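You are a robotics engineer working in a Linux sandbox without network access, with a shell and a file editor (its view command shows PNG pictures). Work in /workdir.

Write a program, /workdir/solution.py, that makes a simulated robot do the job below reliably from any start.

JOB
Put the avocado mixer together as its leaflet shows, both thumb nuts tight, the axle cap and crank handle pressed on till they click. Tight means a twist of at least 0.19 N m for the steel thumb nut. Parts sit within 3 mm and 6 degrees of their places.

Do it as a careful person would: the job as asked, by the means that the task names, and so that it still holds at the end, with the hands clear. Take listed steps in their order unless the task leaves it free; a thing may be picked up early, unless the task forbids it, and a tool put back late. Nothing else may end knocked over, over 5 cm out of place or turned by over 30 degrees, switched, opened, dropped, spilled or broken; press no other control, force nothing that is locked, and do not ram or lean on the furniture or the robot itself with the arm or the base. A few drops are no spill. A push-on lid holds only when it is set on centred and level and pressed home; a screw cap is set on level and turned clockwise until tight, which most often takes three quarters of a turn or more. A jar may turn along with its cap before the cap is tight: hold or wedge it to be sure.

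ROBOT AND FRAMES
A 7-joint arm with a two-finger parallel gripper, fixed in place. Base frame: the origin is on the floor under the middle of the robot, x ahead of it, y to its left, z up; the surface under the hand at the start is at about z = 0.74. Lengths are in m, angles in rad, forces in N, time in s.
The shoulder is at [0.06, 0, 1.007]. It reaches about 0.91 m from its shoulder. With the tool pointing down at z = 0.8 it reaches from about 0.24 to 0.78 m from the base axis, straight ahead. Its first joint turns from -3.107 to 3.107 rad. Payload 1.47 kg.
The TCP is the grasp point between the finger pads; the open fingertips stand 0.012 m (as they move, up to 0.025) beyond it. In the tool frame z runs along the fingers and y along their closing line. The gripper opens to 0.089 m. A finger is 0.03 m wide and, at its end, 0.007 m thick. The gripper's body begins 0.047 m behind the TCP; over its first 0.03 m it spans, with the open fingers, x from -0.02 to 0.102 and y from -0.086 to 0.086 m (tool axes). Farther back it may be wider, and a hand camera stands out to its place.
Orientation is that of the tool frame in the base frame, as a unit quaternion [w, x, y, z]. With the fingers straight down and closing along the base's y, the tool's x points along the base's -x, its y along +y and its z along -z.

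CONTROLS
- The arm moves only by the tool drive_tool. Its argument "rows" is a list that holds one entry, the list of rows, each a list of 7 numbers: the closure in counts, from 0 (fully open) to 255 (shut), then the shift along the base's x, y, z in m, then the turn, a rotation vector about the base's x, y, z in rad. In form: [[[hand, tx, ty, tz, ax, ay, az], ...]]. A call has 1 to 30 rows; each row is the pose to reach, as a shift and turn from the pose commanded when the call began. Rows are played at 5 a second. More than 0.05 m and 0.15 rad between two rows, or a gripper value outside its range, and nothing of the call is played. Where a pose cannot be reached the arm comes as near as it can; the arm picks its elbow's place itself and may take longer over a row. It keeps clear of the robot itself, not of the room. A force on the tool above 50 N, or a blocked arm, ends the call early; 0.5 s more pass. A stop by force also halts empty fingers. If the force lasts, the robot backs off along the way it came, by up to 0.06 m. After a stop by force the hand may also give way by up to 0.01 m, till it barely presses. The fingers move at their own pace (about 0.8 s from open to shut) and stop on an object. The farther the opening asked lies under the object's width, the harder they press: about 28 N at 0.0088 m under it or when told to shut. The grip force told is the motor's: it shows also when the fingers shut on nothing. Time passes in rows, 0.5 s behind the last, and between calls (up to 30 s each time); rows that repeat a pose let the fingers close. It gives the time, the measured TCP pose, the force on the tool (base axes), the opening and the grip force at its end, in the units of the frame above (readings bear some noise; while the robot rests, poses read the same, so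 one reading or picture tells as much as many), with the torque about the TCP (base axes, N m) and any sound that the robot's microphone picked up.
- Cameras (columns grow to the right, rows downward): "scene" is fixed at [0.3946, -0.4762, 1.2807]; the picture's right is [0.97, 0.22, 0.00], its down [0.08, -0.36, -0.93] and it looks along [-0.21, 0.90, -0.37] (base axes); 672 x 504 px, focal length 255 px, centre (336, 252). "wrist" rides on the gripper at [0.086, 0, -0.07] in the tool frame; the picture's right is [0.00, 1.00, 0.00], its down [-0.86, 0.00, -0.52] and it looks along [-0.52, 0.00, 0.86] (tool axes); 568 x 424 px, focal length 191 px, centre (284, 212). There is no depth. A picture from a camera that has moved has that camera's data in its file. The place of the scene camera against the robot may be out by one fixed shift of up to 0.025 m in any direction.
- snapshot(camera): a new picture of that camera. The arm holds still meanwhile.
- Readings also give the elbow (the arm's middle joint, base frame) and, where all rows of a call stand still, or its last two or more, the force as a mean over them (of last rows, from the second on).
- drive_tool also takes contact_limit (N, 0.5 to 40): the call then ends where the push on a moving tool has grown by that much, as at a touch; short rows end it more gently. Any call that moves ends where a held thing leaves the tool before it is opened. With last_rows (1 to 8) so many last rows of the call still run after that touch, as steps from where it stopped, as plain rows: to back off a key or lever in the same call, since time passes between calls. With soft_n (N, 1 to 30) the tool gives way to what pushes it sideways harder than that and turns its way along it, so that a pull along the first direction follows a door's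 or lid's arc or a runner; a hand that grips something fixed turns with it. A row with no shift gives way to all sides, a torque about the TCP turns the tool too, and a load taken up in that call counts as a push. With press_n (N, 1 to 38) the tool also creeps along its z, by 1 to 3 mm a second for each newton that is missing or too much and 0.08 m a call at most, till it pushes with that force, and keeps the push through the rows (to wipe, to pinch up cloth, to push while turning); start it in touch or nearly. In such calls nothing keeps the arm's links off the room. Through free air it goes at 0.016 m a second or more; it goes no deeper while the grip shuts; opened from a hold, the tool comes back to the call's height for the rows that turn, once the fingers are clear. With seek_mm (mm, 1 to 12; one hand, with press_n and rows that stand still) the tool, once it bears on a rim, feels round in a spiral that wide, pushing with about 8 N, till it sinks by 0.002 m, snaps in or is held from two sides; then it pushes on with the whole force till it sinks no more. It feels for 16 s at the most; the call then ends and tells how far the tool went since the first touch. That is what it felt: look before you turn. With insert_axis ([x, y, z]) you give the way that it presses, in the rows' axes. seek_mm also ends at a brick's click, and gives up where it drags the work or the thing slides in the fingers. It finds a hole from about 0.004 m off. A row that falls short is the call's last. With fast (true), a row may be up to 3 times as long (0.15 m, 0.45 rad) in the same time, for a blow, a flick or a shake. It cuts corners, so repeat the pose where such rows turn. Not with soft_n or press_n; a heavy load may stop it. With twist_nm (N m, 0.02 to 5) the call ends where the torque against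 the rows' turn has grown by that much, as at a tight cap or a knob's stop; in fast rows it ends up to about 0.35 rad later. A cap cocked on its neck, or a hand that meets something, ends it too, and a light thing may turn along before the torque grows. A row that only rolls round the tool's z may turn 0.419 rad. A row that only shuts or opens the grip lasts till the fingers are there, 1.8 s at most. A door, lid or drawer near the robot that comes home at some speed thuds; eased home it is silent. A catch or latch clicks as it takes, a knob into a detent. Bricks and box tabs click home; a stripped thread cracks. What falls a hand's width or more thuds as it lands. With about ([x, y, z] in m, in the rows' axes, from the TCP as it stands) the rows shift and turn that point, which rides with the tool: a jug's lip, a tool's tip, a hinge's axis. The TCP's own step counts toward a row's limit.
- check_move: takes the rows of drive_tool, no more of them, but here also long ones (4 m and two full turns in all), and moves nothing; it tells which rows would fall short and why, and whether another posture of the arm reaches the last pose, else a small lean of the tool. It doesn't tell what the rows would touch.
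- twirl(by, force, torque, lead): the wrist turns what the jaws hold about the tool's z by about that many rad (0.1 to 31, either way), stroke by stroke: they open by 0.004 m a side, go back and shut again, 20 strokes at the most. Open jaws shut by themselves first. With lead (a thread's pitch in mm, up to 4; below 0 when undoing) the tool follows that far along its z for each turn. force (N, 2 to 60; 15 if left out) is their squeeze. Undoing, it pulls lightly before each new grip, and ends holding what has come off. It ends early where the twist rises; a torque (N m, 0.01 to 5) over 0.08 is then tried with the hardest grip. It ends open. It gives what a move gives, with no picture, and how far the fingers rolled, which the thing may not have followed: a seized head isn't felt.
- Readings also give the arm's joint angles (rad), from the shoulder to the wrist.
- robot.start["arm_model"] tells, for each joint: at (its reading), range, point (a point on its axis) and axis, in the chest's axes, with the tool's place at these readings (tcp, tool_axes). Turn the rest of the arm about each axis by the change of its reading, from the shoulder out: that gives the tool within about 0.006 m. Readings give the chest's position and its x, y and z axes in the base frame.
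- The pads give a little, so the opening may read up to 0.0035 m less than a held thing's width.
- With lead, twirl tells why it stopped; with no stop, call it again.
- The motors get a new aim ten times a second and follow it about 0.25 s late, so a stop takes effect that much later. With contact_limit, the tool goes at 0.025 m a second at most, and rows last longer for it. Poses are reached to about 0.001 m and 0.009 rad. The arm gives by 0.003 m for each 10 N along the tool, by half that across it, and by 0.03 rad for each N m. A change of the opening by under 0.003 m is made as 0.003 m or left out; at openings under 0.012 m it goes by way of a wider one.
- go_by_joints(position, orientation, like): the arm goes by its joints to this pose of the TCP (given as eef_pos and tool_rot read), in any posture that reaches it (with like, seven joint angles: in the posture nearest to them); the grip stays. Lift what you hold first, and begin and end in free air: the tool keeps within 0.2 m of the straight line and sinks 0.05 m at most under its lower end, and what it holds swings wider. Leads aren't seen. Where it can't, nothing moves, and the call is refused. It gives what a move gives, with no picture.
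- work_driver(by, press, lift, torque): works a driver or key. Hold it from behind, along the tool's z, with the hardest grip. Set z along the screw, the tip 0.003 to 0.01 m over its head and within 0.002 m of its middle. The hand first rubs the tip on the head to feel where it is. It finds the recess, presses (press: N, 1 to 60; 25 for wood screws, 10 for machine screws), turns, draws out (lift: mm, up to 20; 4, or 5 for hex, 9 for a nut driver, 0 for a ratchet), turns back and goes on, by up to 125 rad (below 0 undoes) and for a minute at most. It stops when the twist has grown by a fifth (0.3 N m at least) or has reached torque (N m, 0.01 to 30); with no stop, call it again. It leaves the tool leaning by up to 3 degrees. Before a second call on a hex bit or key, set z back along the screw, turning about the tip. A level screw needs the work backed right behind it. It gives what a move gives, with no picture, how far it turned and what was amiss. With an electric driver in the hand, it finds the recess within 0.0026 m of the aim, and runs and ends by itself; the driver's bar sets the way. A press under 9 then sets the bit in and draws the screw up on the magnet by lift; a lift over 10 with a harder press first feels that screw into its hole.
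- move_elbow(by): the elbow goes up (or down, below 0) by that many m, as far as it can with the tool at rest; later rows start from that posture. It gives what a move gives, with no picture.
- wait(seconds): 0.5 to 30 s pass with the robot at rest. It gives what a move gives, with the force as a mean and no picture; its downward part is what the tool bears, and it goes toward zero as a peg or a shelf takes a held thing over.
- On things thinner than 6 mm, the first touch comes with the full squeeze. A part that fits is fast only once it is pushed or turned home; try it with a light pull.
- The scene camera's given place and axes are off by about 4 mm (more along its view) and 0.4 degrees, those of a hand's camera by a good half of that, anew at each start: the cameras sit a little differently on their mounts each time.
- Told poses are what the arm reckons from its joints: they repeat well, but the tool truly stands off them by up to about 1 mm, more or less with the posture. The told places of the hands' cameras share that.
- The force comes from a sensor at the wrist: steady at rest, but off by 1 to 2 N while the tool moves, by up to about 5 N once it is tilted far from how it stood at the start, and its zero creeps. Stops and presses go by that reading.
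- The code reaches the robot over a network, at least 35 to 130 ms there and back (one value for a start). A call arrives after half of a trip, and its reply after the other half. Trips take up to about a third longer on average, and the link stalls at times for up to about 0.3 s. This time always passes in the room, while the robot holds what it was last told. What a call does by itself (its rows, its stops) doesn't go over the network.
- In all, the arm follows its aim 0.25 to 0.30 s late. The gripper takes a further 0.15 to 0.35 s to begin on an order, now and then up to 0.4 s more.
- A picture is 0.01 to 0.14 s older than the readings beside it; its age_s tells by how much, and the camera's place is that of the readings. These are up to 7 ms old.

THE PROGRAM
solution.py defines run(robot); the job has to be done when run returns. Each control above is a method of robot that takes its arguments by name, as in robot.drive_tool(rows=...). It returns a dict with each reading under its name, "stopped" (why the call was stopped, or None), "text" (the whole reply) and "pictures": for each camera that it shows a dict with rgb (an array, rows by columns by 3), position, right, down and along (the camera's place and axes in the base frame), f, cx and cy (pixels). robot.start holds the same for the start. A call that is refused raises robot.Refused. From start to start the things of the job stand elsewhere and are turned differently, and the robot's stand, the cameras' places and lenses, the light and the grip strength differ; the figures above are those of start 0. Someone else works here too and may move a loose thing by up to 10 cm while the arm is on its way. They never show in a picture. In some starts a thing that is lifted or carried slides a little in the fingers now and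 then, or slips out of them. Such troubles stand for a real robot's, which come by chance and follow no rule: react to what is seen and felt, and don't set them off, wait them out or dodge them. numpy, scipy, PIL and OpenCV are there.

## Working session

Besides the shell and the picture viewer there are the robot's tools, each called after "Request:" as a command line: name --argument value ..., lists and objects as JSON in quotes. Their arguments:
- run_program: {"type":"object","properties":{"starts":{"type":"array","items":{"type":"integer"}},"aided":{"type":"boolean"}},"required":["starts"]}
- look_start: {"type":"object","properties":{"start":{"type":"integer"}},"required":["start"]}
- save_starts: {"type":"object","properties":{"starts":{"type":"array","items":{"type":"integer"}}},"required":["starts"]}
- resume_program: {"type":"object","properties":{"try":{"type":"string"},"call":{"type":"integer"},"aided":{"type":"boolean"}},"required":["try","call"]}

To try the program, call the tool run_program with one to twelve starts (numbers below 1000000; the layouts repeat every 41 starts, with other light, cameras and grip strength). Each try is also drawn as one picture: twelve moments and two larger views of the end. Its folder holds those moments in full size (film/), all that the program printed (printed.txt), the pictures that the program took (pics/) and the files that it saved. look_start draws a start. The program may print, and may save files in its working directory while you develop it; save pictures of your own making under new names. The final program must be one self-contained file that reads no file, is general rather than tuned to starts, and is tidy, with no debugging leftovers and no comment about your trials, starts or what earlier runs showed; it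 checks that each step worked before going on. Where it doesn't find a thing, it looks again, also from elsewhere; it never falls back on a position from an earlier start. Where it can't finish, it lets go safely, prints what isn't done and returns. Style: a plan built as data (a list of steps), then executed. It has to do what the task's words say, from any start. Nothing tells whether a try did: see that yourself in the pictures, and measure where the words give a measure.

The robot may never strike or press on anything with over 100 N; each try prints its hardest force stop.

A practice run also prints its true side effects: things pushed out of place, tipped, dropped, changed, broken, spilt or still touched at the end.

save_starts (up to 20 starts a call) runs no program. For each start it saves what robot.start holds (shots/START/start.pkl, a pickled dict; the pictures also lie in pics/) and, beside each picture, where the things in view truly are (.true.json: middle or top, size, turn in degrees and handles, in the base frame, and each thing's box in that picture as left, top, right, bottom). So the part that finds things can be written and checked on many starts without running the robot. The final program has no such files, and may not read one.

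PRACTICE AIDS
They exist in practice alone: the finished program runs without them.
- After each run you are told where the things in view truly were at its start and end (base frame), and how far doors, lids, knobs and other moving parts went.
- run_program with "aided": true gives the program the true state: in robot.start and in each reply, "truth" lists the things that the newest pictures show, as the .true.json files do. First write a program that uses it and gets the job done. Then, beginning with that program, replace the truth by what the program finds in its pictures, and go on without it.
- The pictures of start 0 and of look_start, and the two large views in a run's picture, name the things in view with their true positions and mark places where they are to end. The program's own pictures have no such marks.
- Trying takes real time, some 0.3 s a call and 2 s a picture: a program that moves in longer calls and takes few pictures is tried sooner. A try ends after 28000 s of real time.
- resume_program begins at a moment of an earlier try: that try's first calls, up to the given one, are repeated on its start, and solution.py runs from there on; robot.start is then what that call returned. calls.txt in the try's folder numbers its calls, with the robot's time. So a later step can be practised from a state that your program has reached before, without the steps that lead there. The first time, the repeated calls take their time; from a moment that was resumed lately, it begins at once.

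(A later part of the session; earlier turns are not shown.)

```bash
cd /workdir/dev && ls && wc -l src/*
```

```text
build.py
cal0.pkl
d1.py
d2.py
devrun.py
dimfit.py
drop.py
e1.py
e2.py
e3.py
e4.py
e5.py
e6.py
e7.py
e8.py
e_tmp.py
ed.py
ex1.py
fd.py
h1.py
homestat.py
hs.py
lay.py
leaf.py
m1.py
motion0.py
p1.py
p2.py
p3.py
p4.py
p5.py
p6.py
p7.py
p8.py
p9.py
pv.py
q1.py
q2.py
q3.py
rank1.py
rank2.py
rl.py
seatstat.py
sm.py
src
ss.py
t1.py
t_b.py
t_inner.py
t_mech.py
t_survey.py
tb.py
tf.py
tp.py
util.py
v1.py
v12.py
v2.py
v3.py
v4.py
v5.py
v6.py
v7.py
v8.py
v9.py
w1.py
w2.py
x_scan.py
x_scan2.py
x_wheel.py
   123 src/10_base.py
   118 src/20_shapes.py
   180 src/25_parts.py
   204 src/30_vision.py
   228 src/35_finder.py
   247 src/40_arm.py
   122 src/45_relief.py
   146 src/50_bench.py
    54 src/55_pilot.py
   295 src/60_eye.py
   306 src/70_grasp.py
   383 src/80_skills.py
    65 src/90_plan.py
  2471 total
Mast (scene camera's side) at (-.12,+-.16): wrist azimuth limited to 116 deg
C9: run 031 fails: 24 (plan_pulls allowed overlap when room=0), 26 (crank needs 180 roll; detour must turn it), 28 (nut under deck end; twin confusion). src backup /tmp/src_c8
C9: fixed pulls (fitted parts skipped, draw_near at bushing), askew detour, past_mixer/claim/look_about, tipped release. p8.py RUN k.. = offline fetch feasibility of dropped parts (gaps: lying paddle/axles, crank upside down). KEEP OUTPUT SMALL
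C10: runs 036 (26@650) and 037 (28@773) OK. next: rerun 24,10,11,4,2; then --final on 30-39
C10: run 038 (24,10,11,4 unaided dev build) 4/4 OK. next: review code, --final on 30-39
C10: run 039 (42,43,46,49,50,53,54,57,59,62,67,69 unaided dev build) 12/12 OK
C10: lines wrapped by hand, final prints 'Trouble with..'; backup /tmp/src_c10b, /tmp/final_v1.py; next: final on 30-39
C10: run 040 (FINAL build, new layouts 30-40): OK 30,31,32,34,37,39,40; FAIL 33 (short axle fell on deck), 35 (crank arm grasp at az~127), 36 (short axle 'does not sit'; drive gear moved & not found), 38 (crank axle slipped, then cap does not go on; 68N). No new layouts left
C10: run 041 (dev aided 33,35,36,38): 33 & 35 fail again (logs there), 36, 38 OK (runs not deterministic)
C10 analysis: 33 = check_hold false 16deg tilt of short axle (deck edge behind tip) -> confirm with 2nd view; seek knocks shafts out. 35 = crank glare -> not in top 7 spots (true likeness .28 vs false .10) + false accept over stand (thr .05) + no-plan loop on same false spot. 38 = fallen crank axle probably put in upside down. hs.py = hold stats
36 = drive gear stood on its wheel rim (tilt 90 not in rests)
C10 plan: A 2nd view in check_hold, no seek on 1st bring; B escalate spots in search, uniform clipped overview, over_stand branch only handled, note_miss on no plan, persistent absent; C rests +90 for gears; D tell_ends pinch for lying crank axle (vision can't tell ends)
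```

```bash
cd /workdir/dev && cat src/10_base.py src/20_shapes.py src/25_parts.py
```

```text
"""Assembles the avocado mixer as its leaflet shows, guided by the hand camera and the wrist's force sensor."""
import copy
import functools
import itertools
from dataclasses import dataclass, field

import cv2
import numpy as np
from scipy.spatial.transform import Rotation

MM = 0.001
DEG = np.pi / 180
TABLE = 0.74
SHOULDER = np.array([0.06, 0.0, 1.007])
EX, EY, UP = np.eye(3)


# ---------------------------------------------------------------- geometry

def turn(vector):
    return cv2.Rodrigues(np.asarray(vector, float))[0]


def turn_vector(matrix):
    return Rotation.from_matrix(matrix).as_rotvec()


def unit(vector):
    return vector / max(np.linalg.norm(vector), 1e-12)


def wrap(angle, period=2 * np.pi):
    return (angle + period / 2) % period - period / 2


def heading(angle):
    return np.array([np.cos(angle), np.sin(angle), 0.0])


def bearing(vector):
    return float(np.arctan2(vector[1], vector[0]))


def azimuth(point):
    return bearing(point - SHOULDER)


def radius(point):
    return float(np.hypot(*(point - SHOULDER)[:2]))


def flat(vector):
    return np.array([vector[0], vector[1], 0.0])


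def at_height(point, z):
    return np.array([point[0], point[1], z])


def turn_between(a, b):
    """The smallest rotation that takes direction a to direction b."""
    axis = np.cross(a, b)
    if np.linalg.norm(axis) < 1e-9:
        axis = np.cross(a, EX if abs(a[0]) < 0.9 else EY) * 1e-9
    return turn(unit(axis) * np.arctan2(np.linalg.norm(axis), a @ b))


class Pose:
    """A place p and an orientation R."""

    def __init__(self, p=(0, 0, 0), R=None):
        self.p = np.array(p, float)
        self.R = np.eye(3) if R is None else np.array(R, float)

    def __matmul__(self, other):
        return Pose(self.p + self.R @ other.p, self.R @ other.R)

    def __call__(self, points):
        return np.asarray(points, float) @ self.R.T + self.p

    def inverse(self):
        return Pose(-self.p @ self.R, self.R.T)

    def shifted(self, shift):
        return Pose(self.p + shift, self.R)

    def at(self, z):
        return Pose(at_height(self.p, z), self.R)

    def turned(self, vector, pivot=None):
        rotation = turn(vector)
        pivot = self.p if pivot is None else pivot
        return Pose(pivot + rotation @ (self.p - pivot), rotation @ self.R)

    def towards(self, other, share):
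        return Pose(self.p + share * (other.p - self.p), turn(share * turn_vector(other.R @ self.R.T)) @ self.R)

    def angle_to(self, other):
        return float(np.linalg.norm(turn_vector(other.R @ self.R.T)))

    @property
    def axis(self):
        return self.R[:, 2]

    @property
    def yaw(self):
        return bearing(self.R[:, 0])

    @property
    def tilt(self):
        return float(np.arccos(np.clip(self.R[2, 2], -1, 1)))


def upright(point, yaw=0.0):
    return Pose(point, turn(UP * yaw))


def pointing_down(point, yaw, pitch=0.0):
    """A tool pose with the camera's side towards yaw; a positive pitch raises the camera."""
    side = heading(yaw)
    return Pose(point, np.array([side, np.cross(-UP, side), -UP]).T @ turn(EY * pitch))


# ---------------------------------------------------------------- shapes (sizes in mm)

def circle(r, z, x=0.0, count=24):
    angles = np.arange(count) * 2 * np.pi / count
    return np.stack([x + r * np.cos(angles), r * np.sin(angles), np.full(count, z)], 1) * MM


def hexagon(across_flats, z):
    """Its flats face along x."""
    return circle(across_flats / np.sqrt(3), z, count=6) @ turn(UP * 30 * DEG).T


def rectangle(x0, x1, y0, y1, z):
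    return np.array([[x0, y0, z], [x1, y0, z], [x1, y1, z], [x0, y1, z]]) * MM


@dataclass
class Block:
    """A convex solid between two rings of corners. Edges count with their weight in a fit."""
    low: np.ndarray
    high: np.ndarray
    weight: float = 1.0

    def __post_init__(self):
        self.round = len(self.low) > 8
        normals = np.cross(np.roll(self.low, -1, 0) - self.low, self.high - self.low)
        normals /= np.linalg.norm(normals, axis=1, keepdims=True)
        self.normals = np.vstack([normals, -UP, UP])
        self.offsets = np.r_[(normals * self.low).sum(1), -self.low[0, 2], self.high[0, 2]]

    def hides(self, points, eye, margin):
        """Whether the block, grown by margin, lies between each point and the eye."""
        depth = self.offsets + margin - points @ self.normals.T
        rate = (eye - points) @ self.normals.T
        with np.errstate(divide="ignore", invalid="ignore"):
            crossing = depth / rate
        enter = np.where(rate < 0, crossing, 0.0).max(1).clip(0)
        leave = np.where(rate > 0, crossing, 1.0).min(1).clip(None, 1)
        return enter < leave

    def distance(self, points):
        """About how far each point lies outside the block."""
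        return (points @ self.normals.T - self.offsets).max(1)

    def contour(self, eye):
        """The lines where a round block's wall turns away from the eye."""
        (a, ra), (b, rb) = [(ring.mean(0), np.linalg.norm(ring[0] - ring.mean(0))) for ring in (self.low, self.high)]
        ratio = (ra + (rb - ra) * (eye[2] - a[2]) / (b[2] - a[2])) / max(np.hypot(*(eye - a)[:2]), 1e-6)
        if abs(ratio) >= 1:
            return []
        sides = [heading(bearing(eye - a) + sign * np.arccos(ratio)) for sign in (1, -1)]
        return [(a + ra * side, b + rb * side) for side in sides]


def lathe(*profile, x=0.0, weight=1.0):
    """Round blocks along a profile of (radius, height) points."""
    return [Block(circle(*a, x), circle(*b, x), weight) for a, b in zip(profile, profile[1:]) if b[1] > a[1]]


def box(x0, x1, y0, y1, z0, z1, weight=1.0):
    return [Block(rectangle(x0, x1, y0, y1, z0), rectangle(x0, x1, y0, y1, z1), weight)]


def hex_bar(across_flats, z0, z1, top=None):
    return [Block(hexagon(across_flats, z0), hexagon(top or across_flats, z1))]


def along_line(a, b, spacing):
    count = max(2, round(np.linalg.norm(b - a) / spacing))
    shares = (np.arange(count)[:, None] + 0.5) / count
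    return a + shares * (b - a), np.tile(unit(b - a), (count, 1))


def along_ring(ring, spacing):
    if len(ring) <= 8:
        sides = [along_line(a, b, spacing) for a, b in zip(ring, np.roll(ring, -1, 0))]
        return tuple(np.vstack(column) for column in zip(*sides))
    centre = ring.mean(0)
    r = np.linalg.norm(ring[0] - centre)
    spokes = circle(1000, 0, count=max(16, round(2 * np.pi * r / spacing)))
    return centre + r * spokes, np.cross(UP, spokes)


class Shape:
    """A part as convex blocks, and the rims of its holes."""

    def __init__(self, blocks, rims=(), spacing=1.5):
        self.blocks, self.rims, self.spacing = blocks, list(rims), spacing * MM
        rings = [(rim, 1.5) for rim in rims]
        for block in blocks:
            for ring in (block.low, block.high):
                if not any(ring.shape == known.shape and np.allclose(ring, known) for known, _ in rings):
                    rings.append((ring, block.weight))
        self.lines = [(*along_ring(ring, self.spacing), weight) for ring, weight in rings]
        self.lines += [(*along_line(a, b, self.spacing), block.weight)
                       for block in blocks if not block.round for a, b in zip(block.low, block.high)]
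        self.corners = np.vstack([ring for block in blocks for ring in (block.low, block.high)])
        self.skin = np.vstack([self.corners] + [points[::3] for points, _, _ in self.lines])
        self.height = self.corners[:, 2].max()
        self.peak = self.corners[self.corners[:, 2] == self.height].mean(0)
        self.middle = (self.corners.min(0) + self.corners.max(0)) / 2
        self.size = np.linalg.norm(self.corners - self.middle, axis=1).max()
        self.tipping = np.arctan2(np.hypot(*blocks[0].low[:, :2].T).min(), self.middle[2])

    def hides(self, points, eye, margin):
        return np.any([block.hides(points, eye, margin) for block in self.blocks], 0)

    def distance(self, points):
        return np.min([block.distance(points) for block in self.blocks], 0)

    def edges(self, eye):
        """Points, tangents and weights of the edges that the eye sees, all in the part's frame."""
        lines = self.lines + [(*along_line(a, b, self.spacing), block.weight)
                              for block in self.blocks if block.round for a, b in block.contour(eye)]
        points, tangents = (np.vstack([line[i] for line in lines]) for i in (0, 1))
        weights = np.concatenate([np.full(len(line[0]), line[2]) for line in lines])
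        seen = (weights > 0) & ~self.hides(points, eye, -0.15 * MM)
        return points[seen], tangents[seen], weights[seen]


# ---------------------------------------------------------------- the parts (sizes in mm, origin under the middle)

POST = 100
RACK = 15
LEDGES = (10, RACK, 89, 124, 168)
ALL_ROUND, FLATS, SIDES, ENDS = tuple(range(0, 360, 15)), tuple(range(0, 360, 60)), (90, 270), (0, 180)
GUIDES = ("paddle", "gear deck", "short axle", "crank axle", "crank arm")
ON_TABLE = (3, 3, 0.001, 0.001, 0.001, 1.5)
ROUND, HEX, HALF, FULL = 0.0, 60 * DEG, 180 * DEG, 360 * DEG


@dataclass
class Grip:
    """Where the pads meet a part: along a line through the point at, from one z to another, and so far apart.
    closings lists the directions (deg) in which they may close. wall is the slope (deg) of a thin wall that they pinch.
    All this holds in the part's axes, turned by the (roll, pitch) in deg of frame.
    doubt is the cost of an unsure grip."""
    span: tuple
    width: float
    closings: tuple = ALL_ROUND
    at: tuple = (0, 0)
    wall: float = 0
    frame: tuple = (0, 0)
    doubt: float = 0


@dataclass(eq=False)
class Part:
    """A thing on the table.

    period: the turn after which it looks the same.
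    grips: how it is held for fitting; spare: other grips, to set it upright.
    rests: the (roll, pitch) in deg at which it can lie; unless it comes in a holder, it is picked up from the first.
    levels: the heights besides the table's at which it can lie, before it has been handled.
    bulk: the room that it takes, where that is more than its shape shows.
    home: the holder in which it comes, and its place there.
    seat: its place on the stand, once it is there; fast: it was felt to click or to get tight there.
    fit: how well its edges agreed with the pictures when it was last measured.
    doubted: a spot at which a last look did not show it; absent: spots where it was looked for in vain.
    failed: tool poses in which it was grasped in vain."""
    name: str
    colour: str
    shape: Shape
    period: float
    grips: tuple = ()
    rests: tuple = ((0, 0),)
    spare: tuple = ()
    levels: tuple = (10,)
    bulk: Shape = None
    home: tuple = None
    pose: Pose = None
    seat: Pose = None
    handled: bool = False
    fast: bool = False
    fit: float = 0.0
    last_seen: np.ndarray = None
    doubted: np.ndarray = None
    absent: list = field(default_factory=list)
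    failed: list = field(default_factory=list)

    def __post_init__(self):
        self.bulk = self.bulk or self.shape

    @property
    def middle(self):
        return self.pose(self.shape.middle)

    @property
    def top(self):
        return self.pose(self.shape.peak)

    @property
    def ledges(self):
        """The heights above the table at which it may lie now: once handled, it may have fallen on anything."""
        return TABLE + np.array(LEDGES if self.handled else self.levels) * MM

    def note_miss(self, tool):
        """Notes a grasp that failed. After two at one spot, what shows there is taken for something else."""
        self.failed.append(tool)
        if sum(np.linalg.norm(failed.p - tool.p) < 0.06 for failed in self.failed) % 2 == 0:
            self.absent, self.pose = [self.middle], None


def stand_shape():
    posts = [lathe((7, 14.4), (7, 112), (4, 112), (4, 180), (2.8, 182), x=x, weight=0.5) for x in (-POST, POST)]
    return Shape(box(-115.3, 115.3, -59.5, 59.5, 0, 14.4) + posts[0] + posts[1], [circle(39.3, 14.4)], 3)


def bar_shape(half_width, height, holes):
    return Shape(box(-114, 114, -half_width, half_width, 0, height), [circle(r, height, x) for x, r in holes], 2)


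def bored(blocks, outline, size):
    """A shape with a hole through it along z."""
    return Shape(blocks, [outline(size, 0), outline(size, blocks[-1].high[0, 2] / MM)], 1)


def wheel(r, z0, z1):
    return lathe((r, z0), (r, z1), weight=0.3)


def leaning(*pitches):
    return tuple((0, pitch) for pitch in pitches)


def by_ends(length, width):
    """The grips on the two ends of a round part that lies on its side: straight, or from corner to corner."""
    return [Grip((-4, 8), np.abs(heading(skew * DEG)) @ (length, width, 0), (skew, skew + 180), (length / 2, 0),
                 frame=(0, -90), doubt=3 * bool(skew)) for skew in (0, 30, -30, 60, -60)]


def across(span, width, *places):
    """The grips across a bar at these places along it."""
    return [Grip(span, width, SIDES, (x, 0)) for x in places]


def make_parts():
    board = Shape(box(-100, 100, -62, 62, 0, 10), spacing=3)
    pins = [box(x - r, x + r, y - r, y + r, 10, 28)[0]
            for x, y, r in ((58, 33, 3), (-80, -31, 3), (14, -29, 3), (72, -29, 3), (-36, -34, 8), (-32, 27, 3))]
    bowl = Shape(lathe((39, 0), (56, 38), (58, 76)), [circle(55.1, 76)], 3)
    rim = [Grip((53, 76), 4.5, (angle, angle + 180), 54.3 * heading(angle * DEG)[:2], 3) for angle in ALL_ROUND]
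    paddle = Shape(lathe((8.2, 0), (8.2, 58), (4.8, 58), (4.8, 118)) + box(-46, 46, -2.6, 2.6, 46, 50.5)
                   + box(-32, 32, -2.6, 2.6, 1, 5, weight=0.5)
                   + hex_bar(8.66, 118, 137) + hex_bar(8.66, 137, 140, 5.5))
    guard = Shape(lathe((13, 0), (13, 23)), [circle(6.1, 23), circle(6.1, 0), circle(60, 8)])
    deck = bar_shape(22, 12, [(-POST, 4.4), (0, 8.3), (32, 4.2), (64, 4.2), (POST, 4.4)])
    plate = bar_shape(17, 6, [(-POST, 4.4), (32, 4.6), (64, 5.5), (POST, 4.4)])
    bushing = bored(lathe((8, 0), (8, 10), (11, 10), (11, 18)), circle, 5.1)
    short_axle = Shape(lathe((3, 0), (4, 1), (4, 52), (3, 53)), [], 1)
    crank_axle = Shape(lathe((4, 0), (4, 10)) + hex_bar(8.66, 10, 80) + lathe((3, 80), (3, 90), (2.2, 91)), [], 1)
    small = bored(wheel(10.3, 0, 8) + lathe((8, 8), (8, 21)), hexagon, 9.1)
    double = bored(lathe((8, 0), (8, 8)) + wheel(22.3, 8, 16) + wheel(10.3, 16, 26) + lathe((8, 26), (8, 36.5)),
                   circle, 4.1)
    drive = bored(lathe((8, 0), (8, 18)) + wheel(22.3, 18, 26) + lathe((8, 26), (8, 36.5)), hexagon, 9.1)
    sleeve = bored(lathe((8.5, 0), (8.5, 38)), circle, 5.06)
    nut = bored(lathe((8.9, 0), (8.9, 4.5), (13, 4.5), (13, 13.3)), circle, 4.1)
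    crank = Shape(lathe((10, 0), (10, 26)) + box(5, 61.4, -7.4, 7.4, 18.5, 25.3)
                  + lathe((3.9, 25.3), (3.9, 40.5), (2.9, 42), x=52, weight=0.5), [hexagon(9, 26), hexagon(9, 0)], 1)
    handle = Shape(lathe((9.9, 0), (12.8, 34), (8.7, 40)), [circle(4.1, 0)], 1)
    cap = Shape(lathe((9, 0), (9, 12.7), (7.15, 15.4)), [circle(3.1, 0)], 1)
    parts = [
        Part("stand", "green", stand_shape(), HALF, levels=()),
        Part("peg board", "wood", board, HALF, levels=(), bulk=Shape(board.blocks + pins)),
        Part("gear deck", "green", deck, FULL, across((2, 12), 44, 0, -35, 35, -70, 70),
             spare=across((2, 12), 44, -100, 100), levels=(RACK,)),
        Part("top plate", "steel", plate, FULL, across((-2, 6), 34, 0, -35, -70),
             spare=across((-2, 6), 34, 35, 70, -100, 100), levels=(RACK,)),
        Part("bowl", "cream", bowl, ROUND, rim, levels=()),
        Part("splash guard", "green", guard, ROUND, [Grip((10.5, 23), 26)],
             bulk=Shape(guard.blocks + lathe((60, 0), (60, 9)))),
        Part("axle block", "wood", Shape(box(-42, 42, -18, 18, 0, 15), spacing=2), HALF, levels=()),
        Part("paddle", "steel", paddle, HALF, [Grip((120, 137), 8.66, FLATS), Grip((85, 105), 9.6, doubt=4)],
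             ((92, 0), (0, 0)), home=("peg board", (-32, 27, 10))),
        Part("crank axle", "steel", crank_axle, HEX, [Grip((60, 80), 8.66, FLATS), Grip((55, 75), 9.5, doubt=4)],
             leaning(90, 0), home=("axle block", (24, 0, 6))),
        Part("short axle", "steel", short_axle, ROUND, [Grip((33, 52), 8)], leaning(90, 0),
             home=("axle block", (-24, 0, 6))),
        Part("double gear", "yellow", double, ROUND, [Grip((27.5, 36.5), 16)], leaning(0, 31, 50, 123, 180),
             [Grip((8, 16), 44.6)]),
        Part("drive gear", "blue", drive, HEX, [Grip((27.5, 36.5), 16)], leaning(0, 30, 53, 143, 180),
             [Grip((18, 26), 44.6)]),
        Part("crank arm", "black", crank, FULL, across((8, 26), 20, 0),
             ((0, 19), (0, 0), (90, 0), (-90, 0), (180, -17)),
             [Grip((16, 26), 71.4, ENDS, (25.7, 0)), Grip((-6, 6), 6.8, SIDES, (28, -21.9), frame=(-90, 0)),
              Grip((0, 14), 20, ENDS)]),
        Part("handle", "brown", handle, ROUND, [Grip((25, 37), 25.6)], leaning(0, 85, 180), by_ends(40, 23)),
        Part("cap", "red", cap, ROUND, [Grip((2.5, 12.7), 18)], leaning(0, 90, 180), by_ends(15.4, 17)),
        Part("small gear", "red", small, HEX, [Grip((10, 21), 16)], leaning(0, 95, 180),
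             [Grip((0, 8), 20.6), *by_ends(21, 18)]),
        Part("bushing", "yellow", bushing, ROUND, [Grip((11.5, 18), 22)], leaning(0, 85, 180),
             [Grip((10, 18), 22), *by_ends(18, 19)]),
        Part("first sleeve", "black", sleeve, ROUND, [Grip((22, 38), 17)], leaning(0, 90), by_ends(38, 17)),
        Part("second sleeve", "black", sleeve, ROUND, [Grip((22, 38), 17)], leaning(0, 90), by_ends(38, 17)),
        Part("first nut", "steel", nut, ROUND, [Grip((3.5, 13.3), 26)], leaning(0, 90, 180), by_ends(13.3, 23)),
        Part("second nut", "steel", nut, ROUND, [Grip((3.5, 13.3), 26)], leaning(0, 90, 180), by_ends(13.3, 23)),
    ]
    return {part.name: part for part in parts}
```

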